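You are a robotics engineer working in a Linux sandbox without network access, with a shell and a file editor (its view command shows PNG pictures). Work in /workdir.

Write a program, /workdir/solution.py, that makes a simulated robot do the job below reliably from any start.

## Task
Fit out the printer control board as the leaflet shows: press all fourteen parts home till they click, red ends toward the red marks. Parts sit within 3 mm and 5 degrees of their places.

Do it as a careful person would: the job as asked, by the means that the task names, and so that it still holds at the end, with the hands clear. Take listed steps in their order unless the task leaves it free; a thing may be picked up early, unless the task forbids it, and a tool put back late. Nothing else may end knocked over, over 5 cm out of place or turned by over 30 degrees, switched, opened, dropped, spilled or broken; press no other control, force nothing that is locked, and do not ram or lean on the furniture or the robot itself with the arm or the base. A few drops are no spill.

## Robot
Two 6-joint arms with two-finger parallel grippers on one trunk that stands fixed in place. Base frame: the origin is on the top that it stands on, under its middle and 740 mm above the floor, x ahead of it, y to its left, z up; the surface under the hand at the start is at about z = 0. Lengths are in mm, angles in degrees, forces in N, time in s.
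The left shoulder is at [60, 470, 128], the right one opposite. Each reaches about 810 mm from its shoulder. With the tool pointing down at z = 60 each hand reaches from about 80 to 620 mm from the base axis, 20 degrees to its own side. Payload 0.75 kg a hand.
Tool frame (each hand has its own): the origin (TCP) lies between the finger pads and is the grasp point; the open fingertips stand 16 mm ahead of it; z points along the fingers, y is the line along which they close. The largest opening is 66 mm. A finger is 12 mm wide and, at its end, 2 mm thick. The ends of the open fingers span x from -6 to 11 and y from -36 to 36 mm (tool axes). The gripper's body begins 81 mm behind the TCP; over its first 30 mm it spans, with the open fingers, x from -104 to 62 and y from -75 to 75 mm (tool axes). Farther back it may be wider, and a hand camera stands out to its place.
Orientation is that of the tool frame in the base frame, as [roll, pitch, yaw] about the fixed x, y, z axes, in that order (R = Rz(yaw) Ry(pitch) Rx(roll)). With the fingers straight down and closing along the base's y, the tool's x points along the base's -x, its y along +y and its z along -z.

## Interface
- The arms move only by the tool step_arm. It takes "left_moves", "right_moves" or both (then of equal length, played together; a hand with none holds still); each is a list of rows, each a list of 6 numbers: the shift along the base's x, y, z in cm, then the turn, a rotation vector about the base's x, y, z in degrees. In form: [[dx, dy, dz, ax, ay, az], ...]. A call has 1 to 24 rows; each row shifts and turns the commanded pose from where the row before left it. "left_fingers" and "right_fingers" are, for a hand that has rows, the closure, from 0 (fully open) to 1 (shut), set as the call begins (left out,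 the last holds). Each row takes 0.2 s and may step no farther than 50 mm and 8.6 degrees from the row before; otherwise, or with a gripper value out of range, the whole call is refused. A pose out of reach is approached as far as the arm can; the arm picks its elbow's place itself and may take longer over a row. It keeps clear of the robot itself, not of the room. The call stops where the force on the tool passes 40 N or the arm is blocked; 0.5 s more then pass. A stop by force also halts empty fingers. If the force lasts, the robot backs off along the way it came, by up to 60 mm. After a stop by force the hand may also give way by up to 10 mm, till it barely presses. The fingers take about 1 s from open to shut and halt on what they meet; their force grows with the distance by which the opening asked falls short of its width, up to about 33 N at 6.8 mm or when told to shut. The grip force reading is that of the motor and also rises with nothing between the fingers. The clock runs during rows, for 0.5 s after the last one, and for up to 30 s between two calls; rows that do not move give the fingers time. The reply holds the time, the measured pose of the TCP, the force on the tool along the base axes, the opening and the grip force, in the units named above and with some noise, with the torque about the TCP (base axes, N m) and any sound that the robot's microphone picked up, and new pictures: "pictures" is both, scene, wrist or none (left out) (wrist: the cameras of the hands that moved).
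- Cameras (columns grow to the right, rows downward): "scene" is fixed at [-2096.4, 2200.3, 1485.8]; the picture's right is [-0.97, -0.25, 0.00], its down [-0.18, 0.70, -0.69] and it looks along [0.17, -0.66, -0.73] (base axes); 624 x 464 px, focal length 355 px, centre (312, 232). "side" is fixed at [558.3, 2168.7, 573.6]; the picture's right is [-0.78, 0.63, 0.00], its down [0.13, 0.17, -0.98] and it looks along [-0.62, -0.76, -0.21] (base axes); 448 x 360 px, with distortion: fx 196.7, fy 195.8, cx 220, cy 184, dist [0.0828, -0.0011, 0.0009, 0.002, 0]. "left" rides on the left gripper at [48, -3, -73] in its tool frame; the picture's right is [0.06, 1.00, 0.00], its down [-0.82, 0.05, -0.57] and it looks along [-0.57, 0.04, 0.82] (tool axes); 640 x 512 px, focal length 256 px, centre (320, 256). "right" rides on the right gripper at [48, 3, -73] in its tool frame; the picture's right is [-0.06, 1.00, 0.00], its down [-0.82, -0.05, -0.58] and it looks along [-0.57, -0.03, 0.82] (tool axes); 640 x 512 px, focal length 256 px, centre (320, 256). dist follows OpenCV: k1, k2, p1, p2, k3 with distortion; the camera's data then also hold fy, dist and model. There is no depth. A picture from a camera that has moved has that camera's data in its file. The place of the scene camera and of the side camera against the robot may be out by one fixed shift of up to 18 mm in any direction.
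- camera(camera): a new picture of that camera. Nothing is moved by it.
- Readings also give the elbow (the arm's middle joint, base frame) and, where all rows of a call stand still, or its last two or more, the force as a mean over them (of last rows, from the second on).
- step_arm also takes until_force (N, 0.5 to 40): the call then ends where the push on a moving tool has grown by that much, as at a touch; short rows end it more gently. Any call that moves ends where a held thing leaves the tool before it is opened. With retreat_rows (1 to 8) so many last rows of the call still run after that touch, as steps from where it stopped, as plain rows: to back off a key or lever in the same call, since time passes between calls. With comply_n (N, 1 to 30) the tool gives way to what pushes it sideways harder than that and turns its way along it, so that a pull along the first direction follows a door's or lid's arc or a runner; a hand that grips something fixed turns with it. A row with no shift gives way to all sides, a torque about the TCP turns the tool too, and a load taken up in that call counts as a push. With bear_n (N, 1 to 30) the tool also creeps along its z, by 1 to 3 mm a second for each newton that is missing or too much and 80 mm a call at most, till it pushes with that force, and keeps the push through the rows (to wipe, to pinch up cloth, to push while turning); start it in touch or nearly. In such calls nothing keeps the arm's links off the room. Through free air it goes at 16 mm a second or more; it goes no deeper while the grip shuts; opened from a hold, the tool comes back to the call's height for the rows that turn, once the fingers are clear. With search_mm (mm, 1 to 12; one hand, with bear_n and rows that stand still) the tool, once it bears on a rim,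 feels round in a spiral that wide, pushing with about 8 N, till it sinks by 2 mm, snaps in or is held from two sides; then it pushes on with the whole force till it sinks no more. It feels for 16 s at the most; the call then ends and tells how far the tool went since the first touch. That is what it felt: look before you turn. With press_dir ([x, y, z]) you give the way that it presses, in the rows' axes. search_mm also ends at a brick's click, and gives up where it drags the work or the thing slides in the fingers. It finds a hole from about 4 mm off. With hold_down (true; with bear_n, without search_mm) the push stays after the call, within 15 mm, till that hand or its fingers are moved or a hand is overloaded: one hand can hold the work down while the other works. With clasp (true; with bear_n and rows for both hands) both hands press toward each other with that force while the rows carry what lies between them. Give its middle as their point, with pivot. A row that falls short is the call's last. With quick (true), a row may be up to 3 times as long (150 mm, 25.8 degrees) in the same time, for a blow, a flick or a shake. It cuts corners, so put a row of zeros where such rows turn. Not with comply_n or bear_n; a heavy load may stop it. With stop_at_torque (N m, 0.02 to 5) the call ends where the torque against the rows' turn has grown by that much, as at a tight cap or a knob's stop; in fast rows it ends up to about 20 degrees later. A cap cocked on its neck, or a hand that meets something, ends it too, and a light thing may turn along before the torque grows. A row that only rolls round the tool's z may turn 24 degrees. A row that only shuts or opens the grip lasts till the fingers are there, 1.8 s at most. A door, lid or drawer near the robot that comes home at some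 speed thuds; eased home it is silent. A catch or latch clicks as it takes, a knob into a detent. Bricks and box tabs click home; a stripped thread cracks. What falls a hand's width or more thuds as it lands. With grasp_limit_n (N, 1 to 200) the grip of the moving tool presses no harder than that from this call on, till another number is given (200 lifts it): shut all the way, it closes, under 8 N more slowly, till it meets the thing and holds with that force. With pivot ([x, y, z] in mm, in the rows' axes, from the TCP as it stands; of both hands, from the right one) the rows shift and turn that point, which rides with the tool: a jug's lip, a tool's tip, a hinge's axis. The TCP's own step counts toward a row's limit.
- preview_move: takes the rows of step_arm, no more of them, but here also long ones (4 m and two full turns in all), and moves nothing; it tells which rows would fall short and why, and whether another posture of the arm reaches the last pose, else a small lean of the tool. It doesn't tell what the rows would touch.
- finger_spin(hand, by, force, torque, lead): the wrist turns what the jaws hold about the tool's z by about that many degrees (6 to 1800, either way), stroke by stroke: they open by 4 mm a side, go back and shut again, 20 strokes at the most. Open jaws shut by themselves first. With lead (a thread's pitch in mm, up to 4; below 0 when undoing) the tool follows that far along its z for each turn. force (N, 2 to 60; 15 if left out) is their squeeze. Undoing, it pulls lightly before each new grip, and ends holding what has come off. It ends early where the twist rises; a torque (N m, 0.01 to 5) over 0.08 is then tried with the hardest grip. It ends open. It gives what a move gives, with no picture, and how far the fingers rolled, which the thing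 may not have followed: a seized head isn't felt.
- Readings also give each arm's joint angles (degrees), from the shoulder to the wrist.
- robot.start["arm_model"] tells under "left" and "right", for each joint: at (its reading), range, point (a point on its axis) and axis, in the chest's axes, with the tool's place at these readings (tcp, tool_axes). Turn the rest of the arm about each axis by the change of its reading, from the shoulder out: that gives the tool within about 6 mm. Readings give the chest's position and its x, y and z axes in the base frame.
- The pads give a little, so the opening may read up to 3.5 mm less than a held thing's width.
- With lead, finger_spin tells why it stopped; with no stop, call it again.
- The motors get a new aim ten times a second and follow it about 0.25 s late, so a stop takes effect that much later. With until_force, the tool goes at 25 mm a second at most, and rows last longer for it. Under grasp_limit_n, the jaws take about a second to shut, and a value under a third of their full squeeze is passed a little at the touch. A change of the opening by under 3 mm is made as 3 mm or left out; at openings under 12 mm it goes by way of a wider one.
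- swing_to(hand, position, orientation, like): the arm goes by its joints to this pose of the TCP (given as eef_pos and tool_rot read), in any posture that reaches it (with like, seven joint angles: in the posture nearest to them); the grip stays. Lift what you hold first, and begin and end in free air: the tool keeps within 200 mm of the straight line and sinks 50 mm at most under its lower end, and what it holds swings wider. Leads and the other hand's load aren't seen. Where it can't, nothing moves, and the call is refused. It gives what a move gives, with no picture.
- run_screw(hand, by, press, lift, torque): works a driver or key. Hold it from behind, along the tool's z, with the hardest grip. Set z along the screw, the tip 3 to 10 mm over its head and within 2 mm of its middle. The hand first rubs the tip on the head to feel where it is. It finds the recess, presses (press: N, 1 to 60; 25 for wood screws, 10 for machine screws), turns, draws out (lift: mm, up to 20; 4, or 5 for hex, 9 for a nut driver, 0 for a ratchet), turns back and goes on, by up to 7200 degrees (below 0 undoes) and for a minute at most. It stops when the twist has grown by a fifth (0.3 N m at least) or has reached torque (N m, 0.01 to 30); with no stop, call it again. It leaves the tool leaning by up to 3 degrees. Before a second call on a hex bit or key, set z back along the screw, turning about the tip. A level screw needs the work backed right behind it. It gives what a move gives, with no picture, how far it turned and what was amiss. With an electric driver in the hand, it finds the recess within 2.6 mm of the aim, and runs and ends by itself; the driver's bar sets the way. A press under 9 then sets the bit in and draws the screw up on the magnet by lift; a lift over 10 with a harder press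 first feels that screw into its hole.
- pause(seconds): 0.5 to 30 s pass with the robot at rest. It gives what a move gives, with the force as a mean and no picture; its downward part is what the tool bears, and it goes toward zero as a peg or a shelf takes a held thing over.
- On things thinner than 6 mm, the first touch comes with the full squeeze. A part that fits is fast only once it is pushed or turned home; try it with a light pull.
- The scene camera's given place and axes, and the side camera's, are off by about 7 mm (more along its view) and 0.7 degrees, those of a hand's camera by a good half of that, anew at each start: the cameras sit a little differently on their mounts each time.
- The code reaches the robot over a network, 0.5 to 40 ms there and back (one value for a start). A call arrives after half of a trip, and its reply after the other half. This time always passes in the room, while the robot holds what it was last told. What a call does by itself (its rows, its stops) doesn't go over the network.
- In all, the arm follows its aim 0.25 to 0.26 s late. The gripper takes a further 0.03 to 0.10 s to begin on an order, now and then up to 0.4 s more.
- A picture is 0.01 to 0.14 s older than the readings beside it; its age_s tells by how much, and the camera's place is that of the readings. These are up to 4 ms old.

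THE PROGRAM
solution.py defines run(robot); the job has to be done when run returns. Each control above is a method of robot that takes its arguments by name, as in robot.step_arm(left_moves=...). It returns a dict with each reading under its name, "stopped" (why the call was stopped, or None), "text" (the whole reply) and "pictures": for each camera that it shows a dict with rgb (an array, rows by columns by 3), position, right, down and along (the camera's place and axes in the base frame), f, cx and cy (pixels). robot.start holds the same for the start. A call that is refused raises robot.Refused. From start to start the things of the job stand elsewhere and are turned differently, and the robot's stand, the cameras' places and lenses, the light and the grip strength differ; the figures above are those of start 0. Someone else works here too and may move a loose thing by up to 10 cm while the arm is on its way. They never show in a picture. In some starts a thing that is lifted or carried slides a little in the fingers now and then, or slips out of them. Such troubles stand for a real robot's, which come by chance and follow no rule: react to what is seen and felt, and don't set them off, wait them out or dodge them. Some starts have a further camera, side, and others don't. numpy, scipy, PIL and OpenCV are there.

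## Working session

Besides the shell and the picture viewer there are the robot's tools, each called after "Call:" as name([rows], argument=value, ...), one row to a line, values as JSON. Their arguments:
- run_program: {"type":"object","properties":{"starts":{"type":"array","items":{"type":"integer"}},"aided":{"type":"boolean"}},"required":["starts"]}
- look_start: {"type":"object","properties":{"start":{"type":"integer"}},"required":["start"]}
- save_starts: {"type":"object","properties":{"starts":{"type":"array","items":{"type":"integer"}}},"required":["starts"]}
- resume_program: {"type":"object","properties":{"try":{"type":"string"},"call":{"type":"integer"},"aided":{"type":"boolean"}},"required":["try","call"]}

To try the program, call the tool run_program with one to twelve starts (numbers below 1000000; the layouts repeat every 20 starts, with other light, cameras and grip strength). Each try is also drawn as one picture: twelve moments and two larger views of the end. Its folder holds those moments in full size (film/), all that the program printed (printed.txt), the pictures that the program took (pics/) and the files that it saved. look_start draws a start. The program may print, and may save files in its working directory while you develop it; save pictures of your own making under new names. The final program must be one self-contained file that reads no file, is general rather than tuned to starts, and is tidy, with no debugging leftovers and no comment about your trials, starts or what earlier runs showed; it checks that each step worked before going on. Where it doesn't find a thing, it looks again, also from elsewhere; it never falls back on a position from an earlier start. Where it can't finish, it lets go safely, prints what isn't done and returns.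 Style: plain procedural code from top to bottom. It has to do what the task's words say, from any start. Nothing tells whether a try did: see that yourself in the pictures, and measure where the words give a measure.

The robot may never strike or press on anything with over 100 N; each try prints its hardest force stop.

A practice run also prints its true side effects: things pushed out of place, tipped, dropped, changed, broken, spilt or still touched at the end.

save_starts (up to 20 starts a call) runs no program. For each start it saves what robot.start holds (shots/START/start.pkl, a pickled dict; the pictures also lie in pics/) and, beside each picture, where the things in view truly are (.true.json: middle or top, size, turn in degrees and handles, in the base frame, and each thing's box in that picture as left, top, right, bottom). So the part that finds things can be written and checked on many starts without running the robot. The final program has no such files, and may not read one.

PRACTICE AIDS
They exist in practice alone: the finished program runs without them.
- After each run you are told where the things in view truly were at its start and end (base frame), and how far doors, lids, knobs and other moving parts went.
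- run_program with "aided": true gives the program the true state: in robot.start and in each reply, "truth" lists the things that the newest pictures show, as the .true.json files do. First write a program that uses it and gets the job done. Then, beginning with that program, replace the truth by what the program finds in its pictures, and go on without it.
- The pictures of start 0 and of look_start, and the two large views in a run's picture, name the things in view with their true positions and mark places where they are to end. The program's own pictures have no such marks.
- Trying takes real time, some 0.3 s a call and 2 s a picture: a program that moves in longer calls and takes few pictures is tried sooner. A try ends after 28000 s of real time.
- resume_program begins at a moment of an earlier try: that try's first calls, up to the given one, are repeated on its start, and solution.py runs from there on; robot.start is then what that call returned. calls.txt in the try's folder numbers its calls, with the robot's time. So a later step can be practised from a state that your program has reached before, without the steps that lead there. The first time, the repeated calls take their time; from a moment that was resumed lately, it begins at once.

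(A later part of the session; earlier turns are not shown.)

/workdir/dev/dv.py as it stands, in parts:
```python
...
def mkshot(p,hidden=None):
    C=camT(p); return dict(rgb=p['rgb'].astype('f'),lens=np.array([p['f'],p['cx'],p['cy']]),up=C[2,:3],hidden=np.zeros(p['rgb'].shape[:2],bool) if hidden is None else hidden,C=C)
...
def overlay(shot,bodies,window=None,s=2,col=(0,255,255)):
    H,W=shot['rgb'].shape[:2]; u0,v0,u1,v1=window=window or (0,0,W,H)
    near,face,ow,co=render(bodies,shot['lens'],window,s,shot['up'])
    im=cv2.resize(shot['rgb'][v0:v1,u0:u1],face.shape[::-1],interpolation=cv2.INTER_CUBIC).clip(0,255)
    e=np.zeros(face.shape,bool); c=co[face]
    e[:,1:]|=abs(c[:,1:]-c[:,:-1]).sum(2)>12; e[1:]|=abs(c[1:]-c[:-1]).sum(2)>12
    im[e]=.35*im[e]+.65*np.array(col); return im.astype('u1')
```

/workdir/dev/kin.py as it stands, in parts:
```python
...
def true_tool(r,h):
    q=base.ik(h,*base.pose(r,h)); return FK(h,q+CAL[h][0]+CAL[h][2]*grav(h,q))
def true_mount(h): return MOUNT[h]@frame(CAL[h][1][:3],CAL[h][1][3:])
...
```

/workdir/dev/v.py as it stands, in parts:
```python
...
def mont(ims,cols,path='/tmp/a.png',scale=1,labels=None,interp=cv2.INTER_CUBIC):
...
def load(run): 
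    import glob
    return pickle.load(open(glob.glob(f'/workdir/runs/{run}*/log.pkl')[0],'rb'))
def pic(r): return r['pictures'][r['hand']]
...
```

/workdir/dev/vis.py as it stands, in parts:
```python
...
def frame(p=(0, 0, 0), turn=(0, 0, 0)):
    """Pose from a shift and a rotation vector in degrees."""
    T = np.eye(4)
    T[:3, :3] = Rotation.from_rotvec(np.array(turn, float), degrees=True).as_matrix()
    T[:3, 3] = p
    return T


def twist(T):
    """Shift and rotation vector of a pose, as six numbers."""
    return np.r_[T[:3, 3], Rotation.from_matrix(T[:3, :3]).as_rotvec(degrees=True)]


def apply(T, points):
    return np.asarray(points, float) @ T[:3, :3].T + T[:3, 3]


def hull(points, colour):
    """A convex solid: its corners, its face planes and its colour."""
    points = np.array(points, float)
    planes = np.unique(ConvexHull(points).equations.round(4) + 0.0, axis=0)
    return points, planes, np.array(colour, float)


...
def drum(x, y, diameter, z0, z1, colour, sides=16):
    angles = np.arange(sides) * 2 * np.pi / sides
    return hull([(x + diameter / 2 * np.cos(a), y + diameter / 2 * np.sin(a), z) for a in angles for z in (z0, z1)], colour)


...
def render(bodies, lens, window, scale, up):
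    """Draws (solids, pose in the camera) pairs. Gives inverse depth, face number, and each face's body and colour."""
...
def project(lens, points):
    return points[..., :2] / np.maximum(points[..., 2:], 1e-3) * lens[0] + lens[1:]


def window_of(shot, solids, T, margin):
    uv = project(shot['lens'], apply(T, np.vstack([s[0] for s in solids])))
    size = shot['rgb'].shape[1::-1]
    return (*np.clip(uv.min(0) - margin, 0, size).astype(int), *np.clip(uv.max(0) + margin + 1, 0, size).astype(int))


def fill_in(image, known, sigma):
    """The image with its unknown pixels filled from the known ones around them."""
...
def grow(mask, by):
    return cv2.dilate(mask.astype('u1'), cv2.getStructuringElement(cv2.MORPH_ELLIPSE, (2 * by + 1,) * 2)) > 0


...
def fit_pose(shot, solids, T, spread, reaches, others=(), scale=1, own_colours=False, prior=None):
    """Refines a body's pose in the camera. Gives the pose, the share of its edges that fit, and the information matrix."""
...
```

View /tmp/a.png

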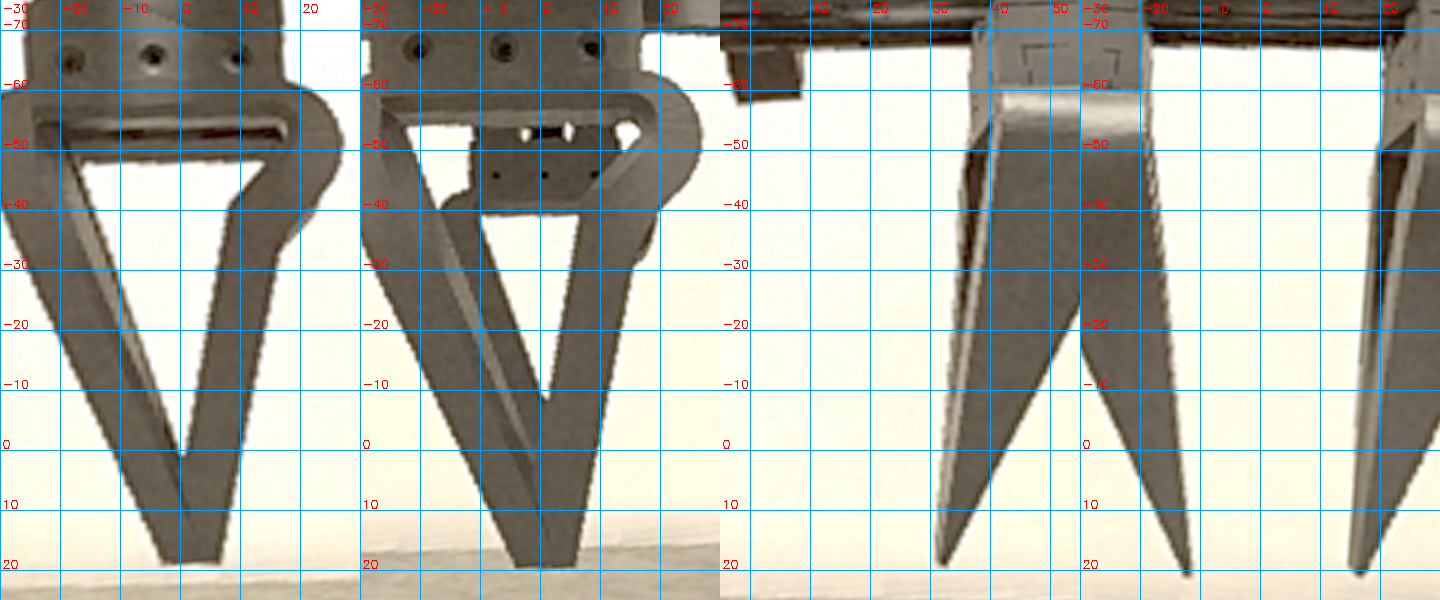

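```bash
cd /workdir; cat > dev/finger_fit.py <<'EOF'
from kin import *
L=load('007'); F=[r for r in L if r['tag']=='fing'][:5]; G=[r for r in L if r['tag']=='grip']
def fingers(p,gap,D=50):
    a0,a1,wa,b0,b1,wb,s,t0,t1,t2,y0,s2,wa1,wb1=p; out=[]
    for sg in(1,-1):
        out.append(hull([(a0+a1*d-w*(wa+wa1*d),sg*(gap/2+y0+y),16-d) for d in(0,D) for w in(0,1) for y in(s*d,t0+t1*d)],BLACK))
        out.append(hull([(b0-b1*d+w*(wb+wb1*d),sg*(gap/2+y0+y),16-d) for d in(0,D) for w in(0,1) for y in(s2*d,t0+t2*d)],BLACK))
    return out
V=[]
for r in F:
    for h in('left','right'):
        g=cv2.cvtColor(r['pictures'][h]['rgb'],cv2.COLOR_RGB2GRAY).astype('f'); V.append(dict(h=h,gap=r[h+'_finger_gap'],g=g,own=True,win=(130,170,510,360)))
for k,r in enumerate(G):
    T=inv(true_tool(r,'left')@true_mount('left'))@true_tool(r,'right')@frame((0,0,3.3))
    V.append(dict(k=k,gap=r['right_finger_gap'],g=cv2.cvtColor(pic(r)['rgb'],cv2.COLOR_RGB2GRAY).astype('f'),own=False,T=T,win=(265,205,385,285)))
lens=np.array([256.2,320,256]); p0=np.array([6.5,.185,7,-3.5,.45,9,.05,1.5,.42,.42,0,.05,0,0])
def Tof(x,v):
    if v['own']: y=x[14:20] if v['h']=='left' else x[20:26]; return inv(frame(y[:3],y[3:])@true_mount(v['h']))
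    return frame(x[26:29],x[29:32])@v['T']@frame(x[32:35],x[35:38])
def mask(x,v,D=50):
    near,face,_,_=render([(fingers(x[:14],v['gap'],D),Tof(x,v))],lens,v['win'],3,np.array([0,0,1.]))
    return cv2.resize((face>0).astype('f'),None,fx=1/3,fy=1/3,interpolation=cv2.INTER_AREA)
for v in V:
    u0,v0,u1,v1=v['win']; g=v['g'][v0:v1,u0:u1]; dark=g<(110 if v['own'] else 130)
    hi=fill_in(g[...,None],~grow(dark,3),3)[...,0]; lo=fill_in(g[...,None],~grow(~dark,2),3)[...,0]
    v['m']=np.clip((hi-g)/np.maximum(hi-lo,30),-.1,1.1)
x=np.r_[p0,np.zeros(24)]; st=np.r_[.3,.01,.3,.3,.01,.3,.01,.3,.01,.01,.3,.01,.01,.01,[.3,.3,.3,.15,.15,.15]*4]
pri=np.r_[np.full(12,.1),50,50,[3,3,.3,8,8,.3]*2,[.3]*3,[1]*3,[3,3,.3,8,8,.3]]
for it,sg in enumerate((4,4,3,2,2,1.2,1.2,1.2,1.2)):
    H=np.diag(pri**2); b=-pri**2*(x-np.r_[p0,np.zeros(24)]); c=0
    for v in V:
        roi=grow(mask(x,v,34)>0,6)&~grow((mask(x,v,70)>.5)&(mask(x,v,40)<.5),2); B=lambda m:cv2.GaussianBlur(m,(0,0),sg)[roi]
        r=B(v['m'])-B(mask(x,v)); ids=list(range(14))+(list(range(26,38)) if not v['own'] else list(range(14,20)) if v['h']=='left' else list(range(20,26)))
        J=np.zeros((len(r),38))
        for j in ids: d=np.zeros(38); d[j]=st[j]; J[:,j]=(B(mask(x+d,v))-B(mask(x-d,v)))/2/st[j]
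        w=1/(1+(r/.2)**2); H+=J.T@(J*w[:,None]); b+=J.T@(w*r); c+=(r*r).sum()
    x+=np.linalg.solve(H,b); print(it,round(c),flush=True)
np.set_printoptions(precision=3); print(x[:14]); print(x[14:].reshape(-1,6))
pickle.dump(x,open('dev/finger.pkl','wb'))
ims=[]
for v in(V[0],V[5],V[10],V[12]):
    ims.append(overlay(dict(rgb=np.dstack([255*(v['g'].clip(0)/255)**.6]*3),lens=lens,up=np.array([0,0,1.])),[(fingers(x[:14],v['gap']),Tof(x,v))],(150,170,490,360) if v['own'] else (255,205,391,281),2 if v['own'] else 5,(255,0,0)))
mont(ims,2)
EOF
time ./py dev/finger_fit.py
```

```text
Traceback (most recent call last):
  File "/workdir/dev/finger_fit.py", line 25, in <module>
    hi=fill_in(g[...,None],~grow(dark,3),3)[...,0]; lo=fill_in(g[...,None],~grow(~dark,2),3)[...,0]
       ~~~~~~~^^^^^^^^^^^^^^^^^^^^^^^^^^^^^
  File "/workdir/dev/vis.py", line 98, in fill_in
    total = total + share * cv2.GaussianBlur(image * known, (0, 0), s)
            ~~~~~~^~~~~~~~~~~~~~~~~~~~~~~~~~~~~~~~~~~~~~~~~~~~~~~~~~~~
ValueError: operands could not be broadcast together with shapes (190,380,1) (190,380) 

real	0m0.502s
user	0m0.365s
sys	0m0.109s
```

View /tmp/a.png

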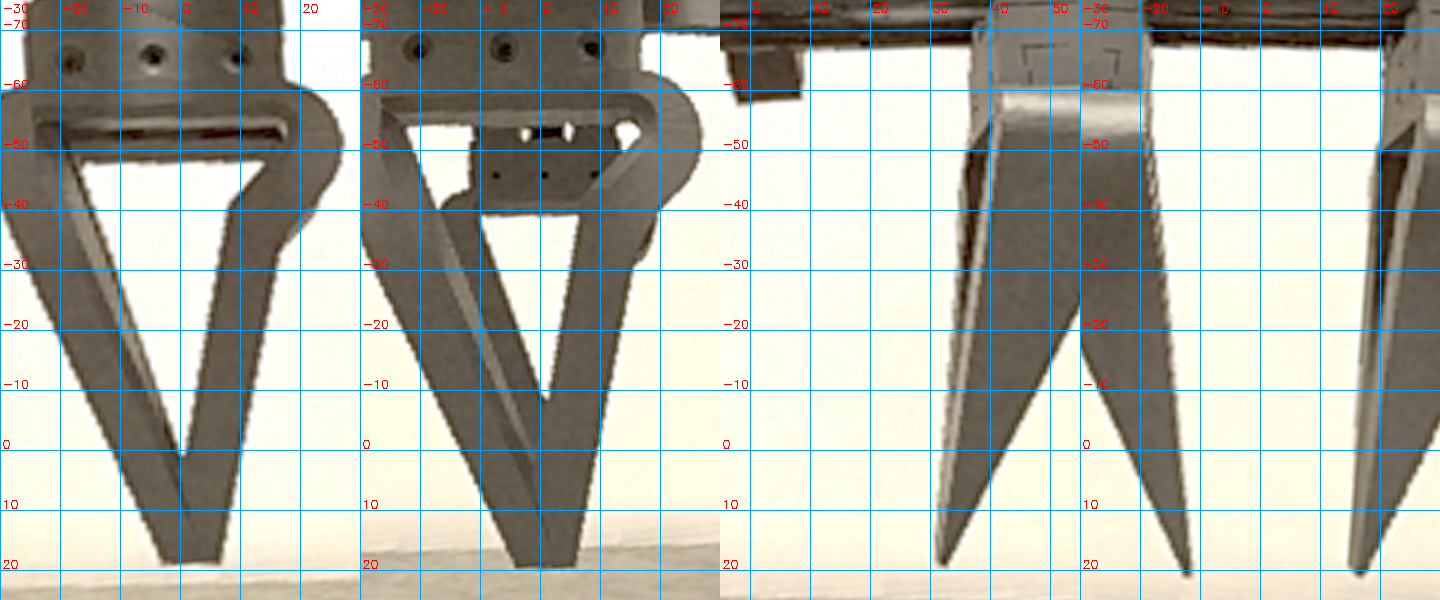

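```bash
cd /workdir; sed -i 's/fill_in(g\[...,None\],/fill_in(np.dstack([g]*3),/g' dev/finger_fit.py; time ./py dev/finger_fit.py
```

```text
0 17703
1 7962
2 5383
3 4947
4 4791
5 5378
6 5297
7 5252
8 5264
[ 8.286  0.194  9.563 -1.632  0.379  8.995  0.106  1.439  0.448  0.422 -0.042  0.105  0.002 -0.011]
[[-0.348  0.186 -1.713  0.054  0.094  0.644]
 [ 0.502 -0.888 -1.629  0.121 -0.106 -1.489]
 [ 1.692  0.664 -2.765 -0.26   0.025 -0.519]
 [ 0.155 -0.05   0.69  -0.017  0.009  1.521]]
real	1m1.432s
user	0m57.509s
sys	0m3.749s
```

View /tmp/a.png

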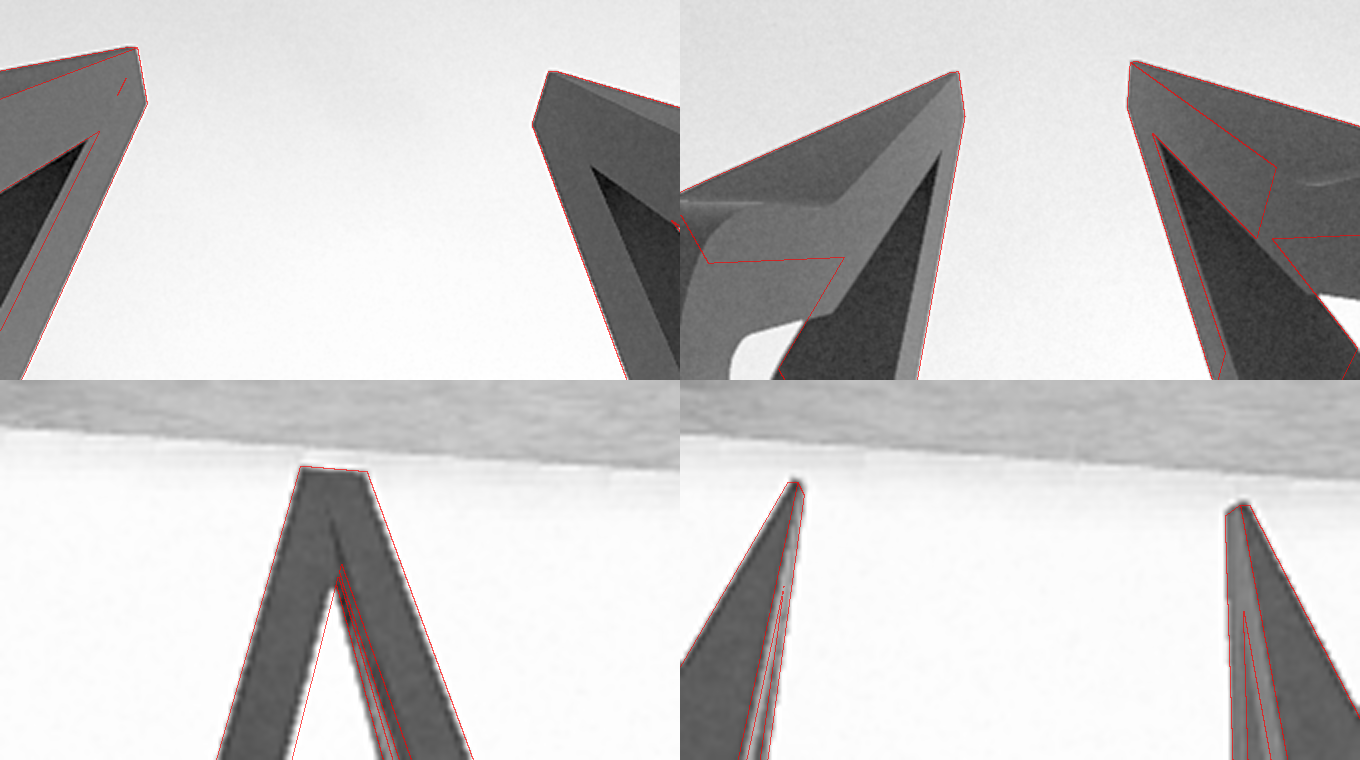

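```bash
cd /workdir; cat > dev/partviews.py <<'EOF'
from kin import *
L=load('007')
PP=dict(proc=(260,-212,8),termL=(238,-166,9),term=(428,-181,14),fuseR=(323,-194,4),disp=(126,-37,8),knob=(222,1,10),fuseY=(187,56,5),drv=(242,254,14),relay=(410,279,17),relayL=(443,115,10))
def crops(nm,half=20,size=250):
    out=[]
    for r in L:
        if r['tag']==nm:
            h=r['hand']; C=true_tool(r,h)@true_mount(h); q=apply(inv(C),PP[nm]); uv=project(np.array([256.2,320,256]),q); s=size/(2*half*256/q[2])
            M=np.array([[-s,0,size/2+s*uv[0]],[0,-s,size/2+s*uv[1]]]); out.append(cv2.warpAffine(pic(r)['rgb'],M,(size,size),flags=cv2.INTER_CUBIC))
    return out
if __name__=='__main__':
    ims=[]
    for nm,hf,ks in(('proc',34,(0,1,2,3,4)),('disp',34,(0,1,2)),('knob',17,(1,6)),('drv',20,(1,2,3,4,6)),('termL',20,(1,2,3)),('term',20,(2,6)),('fuseY',18,(0,2,3)),('relay',22,(2,3)),('relayL',24,(0,1,2,3,4))):
        c=crops(nm,hf); ims+=[c[k] for k in ks]
    mont(ims,6,'/tmp/b.png')
EOF
./py dev/partviews.py
```

```text
(no output)
```

View /tmp/b.png

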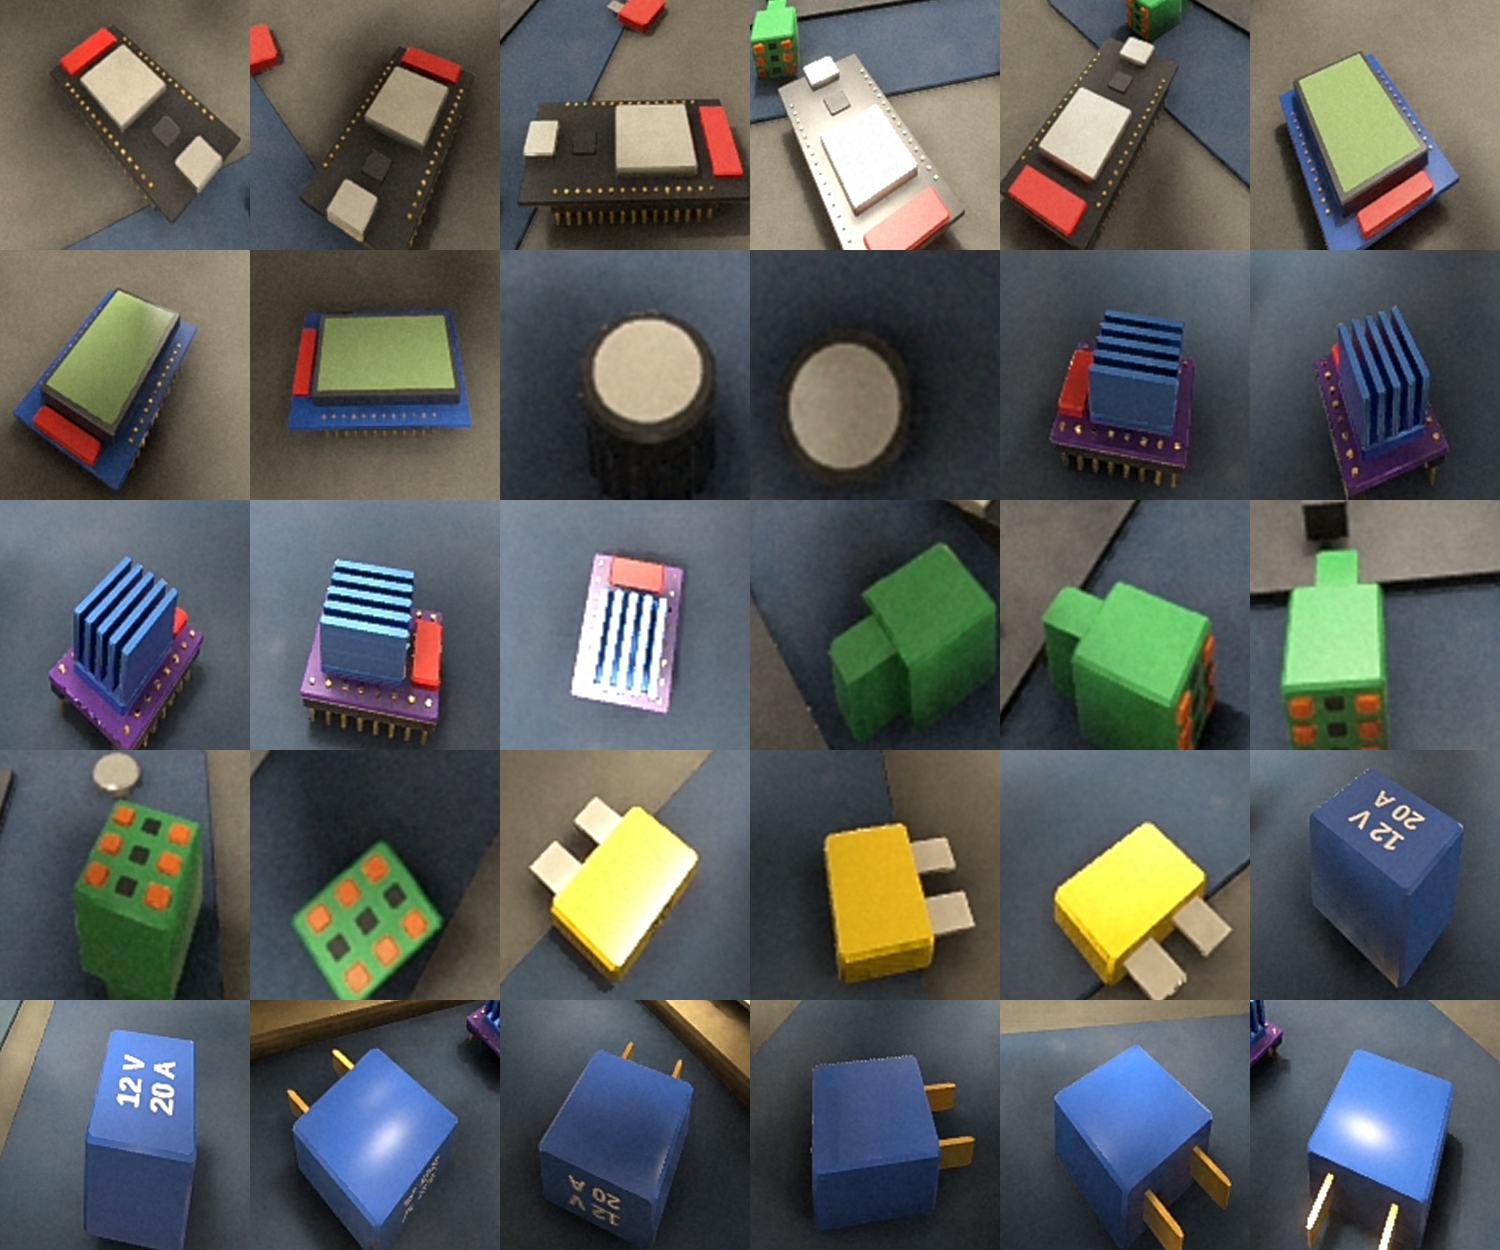

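```bash
cd /workdir; cat > dev/part_fit.py <<'EOF'
from partviews import *
GOLD,SILVER,BLUE,NAVY,PURPLE,LIME,ORANGE=(200,150,70),(215,205,190),(55,105,195),(45,85,170),(115,50,125),(160,180,100),(225,115,45)
def proc(p): return [box(p[0],0,p[1],p[2],p[3],p[4],(55,52,50)),box(p[5],0,p[6],p[7],p[4],p[8],SILVER),box(p[9],0,p[10],p[11],p[4],p[12],RED),box(p[13],0,p[14],p[15],p[4],p[16],SILVER)]+[box(0,s*11.43,38.1,2.5,p[3]-2.5,p[3],BLACK) for s in(-1,1)]+[box((k-7)*2.54,s*11.43,.7,.7,0,p[4]+.4,GOLD) for s in(-1,1) for k in range(15)]
def disp(p): return [box(p[0],0,p[1],p[2],p[3],p[4],NAVY),box(p[5],0,p[6],p[7],p[4],p[8],(50,50,45)),box(p[9],0,p[10],p[11],p[4],p[12],RED),box(p[5],0,p[13],p[14],p[8],p[8]+.15,LIME)]+[box(0,s*14,30.5,2.5,p[3]-2.5,p[3],BLACK) for s in(-1,1)]+[box((k-5.5)*2.54,s*14,.7,.7,0,p[4]+.4,GOLD) for s in(-1,1) for k in range(12)]
def drv(p): return [box(p[0],0,p[1],p[2],p[3],p[4],PURPLE),box(p[5],0,p[6],p[7],p[4],p[4]+2,BLUE),box(p[9],0,p[10],p[11],p[4],p[12],RED)]+[box(p[5],k*(p[7]-p[13])/4,p[6],p[13],p[4],p[8],BLUE) for k in range(-2,3)]+[box(0,s*6.35,20.3,2.5,p[3]-2.5,p[3],BLACK) for s in(-1,1)]+[box((k-3.5)*2.54,s*6.35,.7,.7,0,p[4]+.4,GOLD) for s in(-1,1) for k in range(8)]
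def term(p): return [box(0,0,p[0],p[1],p[2],p[3],(65,165,75)),box(0,0,p[4],p[5],0,p[2],(65,165,75))]+[box(k*p[6],s*p[7],p[8],p[8],p[3],p[3]+(.6 if s else .1),ORANGE if s else BLACK) for k in(-1,0,1) for s in(-1,0,1)]
def fuse(p,c=YELLOW): return [box(0,0,p[0],p[1],p[2],p[3],c)]+[box(s*p[4],0,p[5],.8,0,p[2],SILVER) for s in(-1,1)]
def relay(p): return [box(0,0,p[0],p[1],p[2],p[3],NAVY)]+[box(s*p[4],0,.8,p[5],0,p[2],GOLD) for s in(-1,1)]
def knob(p): return [drum(0,0,p[0],0,p[1],(45,42,40)),drum(0,0,p[2],p[1],p[1]+.3,SILVER)]
def pose(c,yaw,h,lie=None):
    T=frame(c,(0,0,yaw))
    if lie=='x': T=T@frame(turn=(90,0,0))
    if lie=='y': T=T@frame(turn=(0,90,0))
    return T@frame((0,0,-h/2))
JOBS=dict(proc=(proc,[0,52,26,9.5,11,7,17,16,14,21.5,6,16,13,-23,7,8,14],[('proc',14,None)]),
 disp=(disp,[0,46,32,9.5,11,-2,36,22,16,19.5,4.5,17,13,33,20],[('disp',16,None)]),
 drv=(drv,[0,20.5,15.5,9.5,11,-2,12,10,23,7.5,4,9,13,1],[('drv',23,None)]),
 term=(term,[17,14,8,23.5,13,6,5,4.2,2.8],[('term',24,None),('termL',24,'y')]),
 fuse=(fuse,[19,5,7,19,4.5,5.2],[('fuseY',19,'x')]),
 relay=(relay,[22,16,8,30,6,6.3],[('relay',30,None),('relayL',30,'x')]),
 knob=(knob,[18,15.7,14],[('knob',16,None)]))
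def photo(s,sol,T,win,cols=None,sc=3):
    near,face,ow,co=render([(sol,T)],s['lens'],win,sc,s['up']); u0,v0,u1,v1=win; size=(u1-u0,v1-v0); real=s['rgb'][v0:v1,u0:u1]
    if cols is None:
        small=cv2.resize(face,size,interpolation=cv2.INTER_NEAREST_EXACT); clean=cv2.morphologyEx(small.astype('f'),cv2.MORPH_GRADIENT,np.ones((3,3)))==0
        w=np.where(clean,1,.05).ravel(); cnt=np.bincount(small.ravel(),w,len(co))[:,None]; tot=np.stack([np.bincount(small.ravel(),w*real[...,c].ravel(),len(co)) for c in range(3)],1)
        g=real[small>0].mean()/co[small[small>0]].mean()
        cols=(((tot+.5*co*g)/(cnt+.5)).astype('f'),fill_in(real,~grow(small>0,2),2),co)
    if len(co)!=len(cols[0]): return None,cols
    c=cols[0].copy(); c[0]=0
    return cv2.resize(c[face],size,interpolation=cv2.INTER_AREA)+(1-cv2.resize((face>0).astype('f'),size,interpolation=cv2.INTER_AREA))[...,None]*cols[1],cols
if __name__=='__main__':
  for nm in sys.argv[1:]:
    fn,p,insts=JOBS[nm]; p=np.array(p,float); V=[]; sol=fn(p)
    for tag,hgt,lie in insts:
        W=[]
        for r in L:
            if r['tag']==tag: s=mkshot(pic(r)); s['C']=true_tool(r,r['hand'])@true_mount(r['hand']); s['up']=s['C'][2,:3]; W.append(s)
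        def sc(yaw):
            out=[]
            for s in W:
                T=inv(s['C'])@pose(PP[tag],yaw,hgt,lie); out.append(fit_pose(s,sol,T,[3,3,3,2,2,2],(6,4,2),scale=2))
            return np.mean([o[1] for o in out]),out
        y0=dict(proc=-70,disp=-43,drv=36,term=-18,termL=-90,fuseY=93,relay=-4,relayL=-60,knob=0)[tag]
        R=[(sc(y0+k),y0+k) for k in(0,90,180,270)]; (score,out),yaw=max(R,key=lambda a:a[0][0]); print(tag,yaw-y0,[round(a[0][0],2) for a in R])
        for s,o in zip(W,out): s['T']=o[0]; s['T0']=inv(s['C'])@pose(PP[tag],yaw,hgt,lie); V.append(s)
    n=len(p); p0=p.copy()
    for it,sg in enumerate((1.5,1.5,1,1,.7,.7)):
        N=n+6*len(V); H=np.zeros((N,N)); b=np.zeros(N); H[:n,:n]=np.eye(n)*3; b[:n]=3*(p0-p); sol=fn(p); alts=[(fn(p+.15*np.eye(n)[j]),fn(p-.15*np.eye(n)[j])) for j in range(n)]
        for k,s in enumerate(V):
            win=window_of(s,sol,s['T'],6); u0,v0,u1,v1=win; B=lambda m:cv2.GaussianBlur(m,(0,0),sg).ravel()
            im,cols=photo(s,sol,s['T'],win); r=B(s['rgb'][v0:v1,u0:u1])-B(im); J=np.zeros((len(r),n+6))
            for j in range(n+6):
                d=np.eye(6)[max(j-n,0)]*[.15,.15,.15,.4,.4,.4]
                a,c=[photo(s,alts[j][i],s['T'],win,cols)[0] if j<n else photo(s,sol,s['T']@frame(g*d[:3],g*d[3:]),win,cols)[0] for i,g in((0,1),(1,-1))]
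                if a is not None and c is not None: J[:,j]=(B(a)-B(c))/2/(.15 if j<n+3 else .4)
            w=1/(1+(r/20)**2)/15**2/10; ids=np.r_[np.arange(n),n+6*k+np.arange(6)]
            H[np.ix_(ids,ids)]+=J.T@(J*w[:,None]); b[ids]+=J.T@(w*r); P=np.array([1,1,1,3,3,3.]); H[ids[n:],ids[n:]]+=P; b[ids[n:]]+=P*twist(inv(s['T'])@s['T0'])
        x=np.linalg.solve(H,b); p+=x[:n]
        for k,s in enumerate(V): d=x[n+6*k:][:6]; s['T']=s['T']@frame(d[:3],d[3:])
    print(nm,p.round(1),'off',np.mean([twist(inv(s['T0'])@s['T']) for s in V],0),flush=True)
    ims=[]
    for s in V[1::max(1,len(V)//3)][:3]:
        w=window_of(s,fn(p),s['T'],5); im=overlay(s,[(fn(p),s['T'])],w,4); ims.append(cv2.resize(im,None,fx=290/max(im.shape),fy=290/max(im.shape),interpolation=cv2.INTER_AREA))
    pickle.dump(ims,open(f'/tmp/pf_{nm}.pkl','wb'))
EOF
time (./py dev/part_fit.py proc term fuse knob & ./py dev/part_fit.py disp drv relay; wait); ./py -c "
from dv import *
mont(sum([pickle.load(open(f'/tmp/pf_{n}.pkl','rb')) for n in 'proc disp drv term fuse relay'.split()],[]),6)"
```

```text
disp 0 [np.float64(0.33), np.float64(0.08), np.float64(0.26), np.float64(0.07)]
disp [ 0.4 44.5 29.4  7.2  9.5 -1.8 37.4 22.  15.3 20.4  4.3 17.1 11.8 34.4 19.7] off [-1.04 -2.27 -1.9  -0.26 -0.73 -0.27]
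proc 0 [np.float64(0.11), np.float64(0.05), np.float64(0.07), np.float64(0.08)]
proc [  1.1  51.4  22.6   6.    7.2   6.7  16.9  16.7  13.6  22.3   6.2  16.9  11.6 -22.2   5.9   7.6  14.2] off [ 0.31 -0.44 -0.1   0.33  0.16 -0.96]
drv 270 [np.float64(0.07), np.float64(0.27), np.float64(0.07), np.float64(0.37)]
drv [ 0.1 19.5 14.3  7.4  9.4 -2.  12.6 10.2 21.6  7.8  3.8  9.  12.1  1.2] off [ 0.67  0.66 -1.14  0.66 -0.27 -0.53]
term 90 [np.float64(0.1), np.float64(0.1), np.float64(0.1), np.float64(0.1)]
termL 180 [np.float64(0.09), np.float64(0.08), np.float64(0.16), np.float64(0.09)]
term [14.5 11.  10.  23.3 13.8  6.6  5.   3.9  3.3] off [-0.15  0.84  0.04 -0.06  0.23 -0.49]
relay 0 [np.float64(0.26), np.float64(0.13), np.float64(0.26), np.float64(0.13)]
relayL 180 [np.float64(0.15), np.float64(0.28), np.float64(0.31), np.float64(0.18)]
relay [20.8 13.7  7.7 28.7  5.8  4.5] off [ 0.3   0.18 -0.59  0.92 -0.34 -0.19]
fuseY 0 [np.float64(0.38), np.float64(0.24), np.float64(0.19), np.float64(0.21)]
fuse [18.2  5.1  6.6 18.   4.4  5. ] off [-0.72 -1.38  0.05  1.06 -0.1   0.61]
knob 0 [np.float64(0.33), np.float64(0.33), np.float64(0.33), np.float64(0.33)]
knob [17.  15.6 13.9] off [-2.93 -1.25 -1.24  0.03 -0.38  0.14]
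real	0m35.668s
user	1m7.339s
sys	0m0.756s
```

View /tmp/a.png

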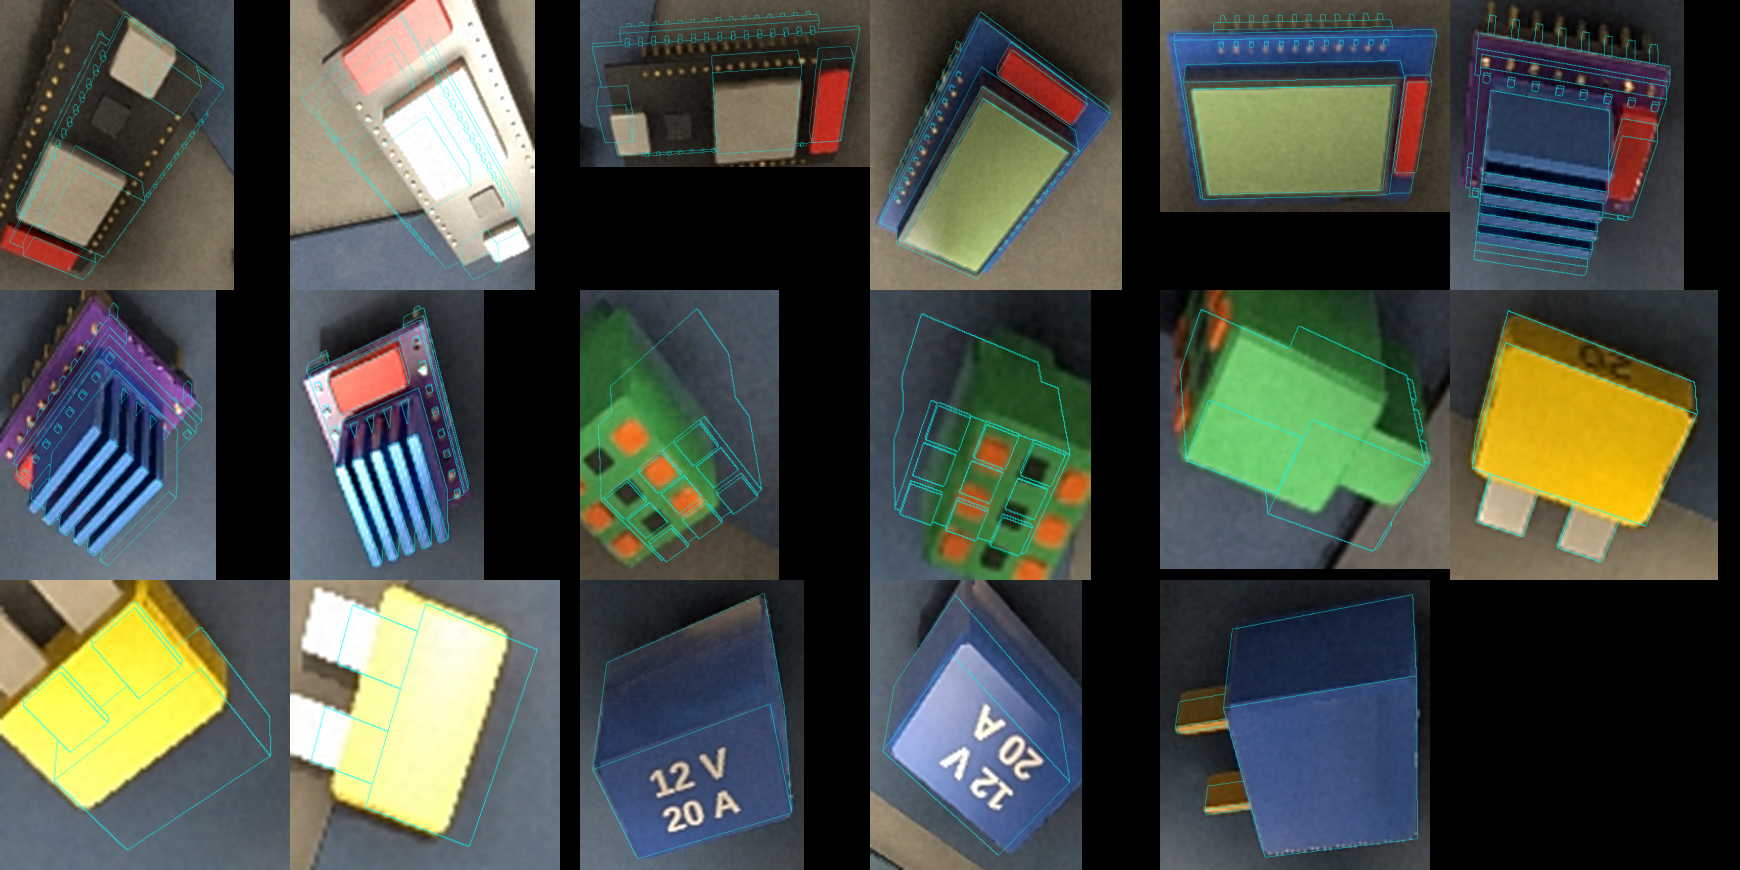

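```bash
cd /workdir && ls -la . dev runs && cat py && wc -l dev/*.py
```

```text
.:
total 44
drwxr-xr-x  7 agent agent 4096 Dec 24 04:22 .
drwxr-xr-x 22 root  root  4096 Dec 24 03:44 ..
drwxr-xr-x  2 agent agent 4096 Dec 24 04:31 dev
drwxr-xr-x  2 agent agent 4096 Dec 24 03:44 pics
-rwxr-xr-x  1 agent agent  114 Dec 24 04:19 py
drwxr-xr-x  9 agent agent 4096 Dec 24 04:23 runs
drwxr-xr-x 22 agent agent 4096 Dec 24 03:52 shots
-rw-r--r--  1 agent agent 5855 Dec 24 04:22 solution.py
drwxr-xr-x  3 agent agent 4096 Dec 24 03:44 start0

dev:
total 100
drwxr-xr-x 2 agent agent  4096 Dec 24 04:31 .
drwxr-xr-x 7 agent agent  4096 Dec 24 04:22 ..
-rw-r--r-- 1 agent agent  3948 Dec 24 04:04 ba.py
-rw-r--r-- 1 agent agent  5320 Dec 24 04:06 ba3.pkl
-rw-r--r-- 1 agent agent  3520 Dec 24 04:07 base.py
-rw-r--r-- 1 agent agent  3012 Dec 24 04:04 board_ba.py
-rw-r--r-- 1 agent agent  2982 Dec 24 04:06 board_ba2.py
-rw-r--r-- 1 agent agent  1747 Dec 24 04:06 board_ba3.py
-rw-r--r-- 1 agent agent  2532 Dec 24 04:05 boot.py
-rw-r--r-- 1 agent agent  1574 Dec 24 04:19 dv.py
-rw-r--r-- 1 agent agent  4864 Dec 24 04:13 exp5.py
-rw-r--r-- 1 agent agent   455 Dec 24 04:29 finger.pkl
-rw-r--r-- 1 agent agent  2992 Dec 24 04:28 finger_fit.py
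-rw-r--r-- 1 agent agent  3484 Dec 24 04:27 kin.py
-rw-r--r-- 1 agent agent  1229 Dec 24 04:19 models.py
-rw-r--r-- 1 agent agent  1335 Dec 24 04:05 orth.py
-rw-r--r-- 1 agent agent  5752 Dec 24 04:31 part_fit.py
-rw-r--r-- 1 agent agent   942 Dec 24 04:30 partviews.py
-rw-r--r-- 1 agent agent  1916 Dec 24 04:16 v.py
-rw-r--r-- 1 agent agent 11120 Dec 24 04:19 vis.py

runs:
total 36
drwxr-xr-x 9 agent agent 4096 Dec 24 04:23 .
drwxr-xr-x 7 agent agent 4096 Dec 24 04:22 ..
drwxr-xr-x 3 agent agent 4096 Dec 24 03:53 002_start1
drwxr-xr-x 4 agent agent 4096 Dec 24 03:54 003_start0
drwxr-xr-x 4 agent agent 4096 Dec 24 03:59 004_start0
drwxr-xr-x 4 agent agent 4096 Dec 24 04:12 005_start0
drwxr-xr-x 4 agent agent 4096 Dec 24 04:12 005_start3
drwxr-xr-x 4 agent agent 4096 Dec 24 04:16 006_start0
drwxr-xr-x 4 agent agent 4096 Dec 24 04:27 007_start0
#!/bin/bash
export PYTHONPATH=/workdir/dev:$PYTHONPATH OMP_NUM_THREADS=1 OPENBLAS_NUM_THREADS=1
exec python3 "$@"
   69 dev/ba.py
   72 dev/base.py
   42 dev/board_ba.py
   39 dev/board_ba2.py
   29 dev/board_ba3.py
   36 dev/boot.py
   23 dev/dv.py
   94 dev/exp5.py
   43 dev/finger_fit.py
   49 dev/kin.py
   17 dev/models.py
   21 dev/orth.py
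   65 dev/part_fit.py
   15 dev/partviews.py
   30 dev/v.py
  219 dev/vis.py
  863 total
```

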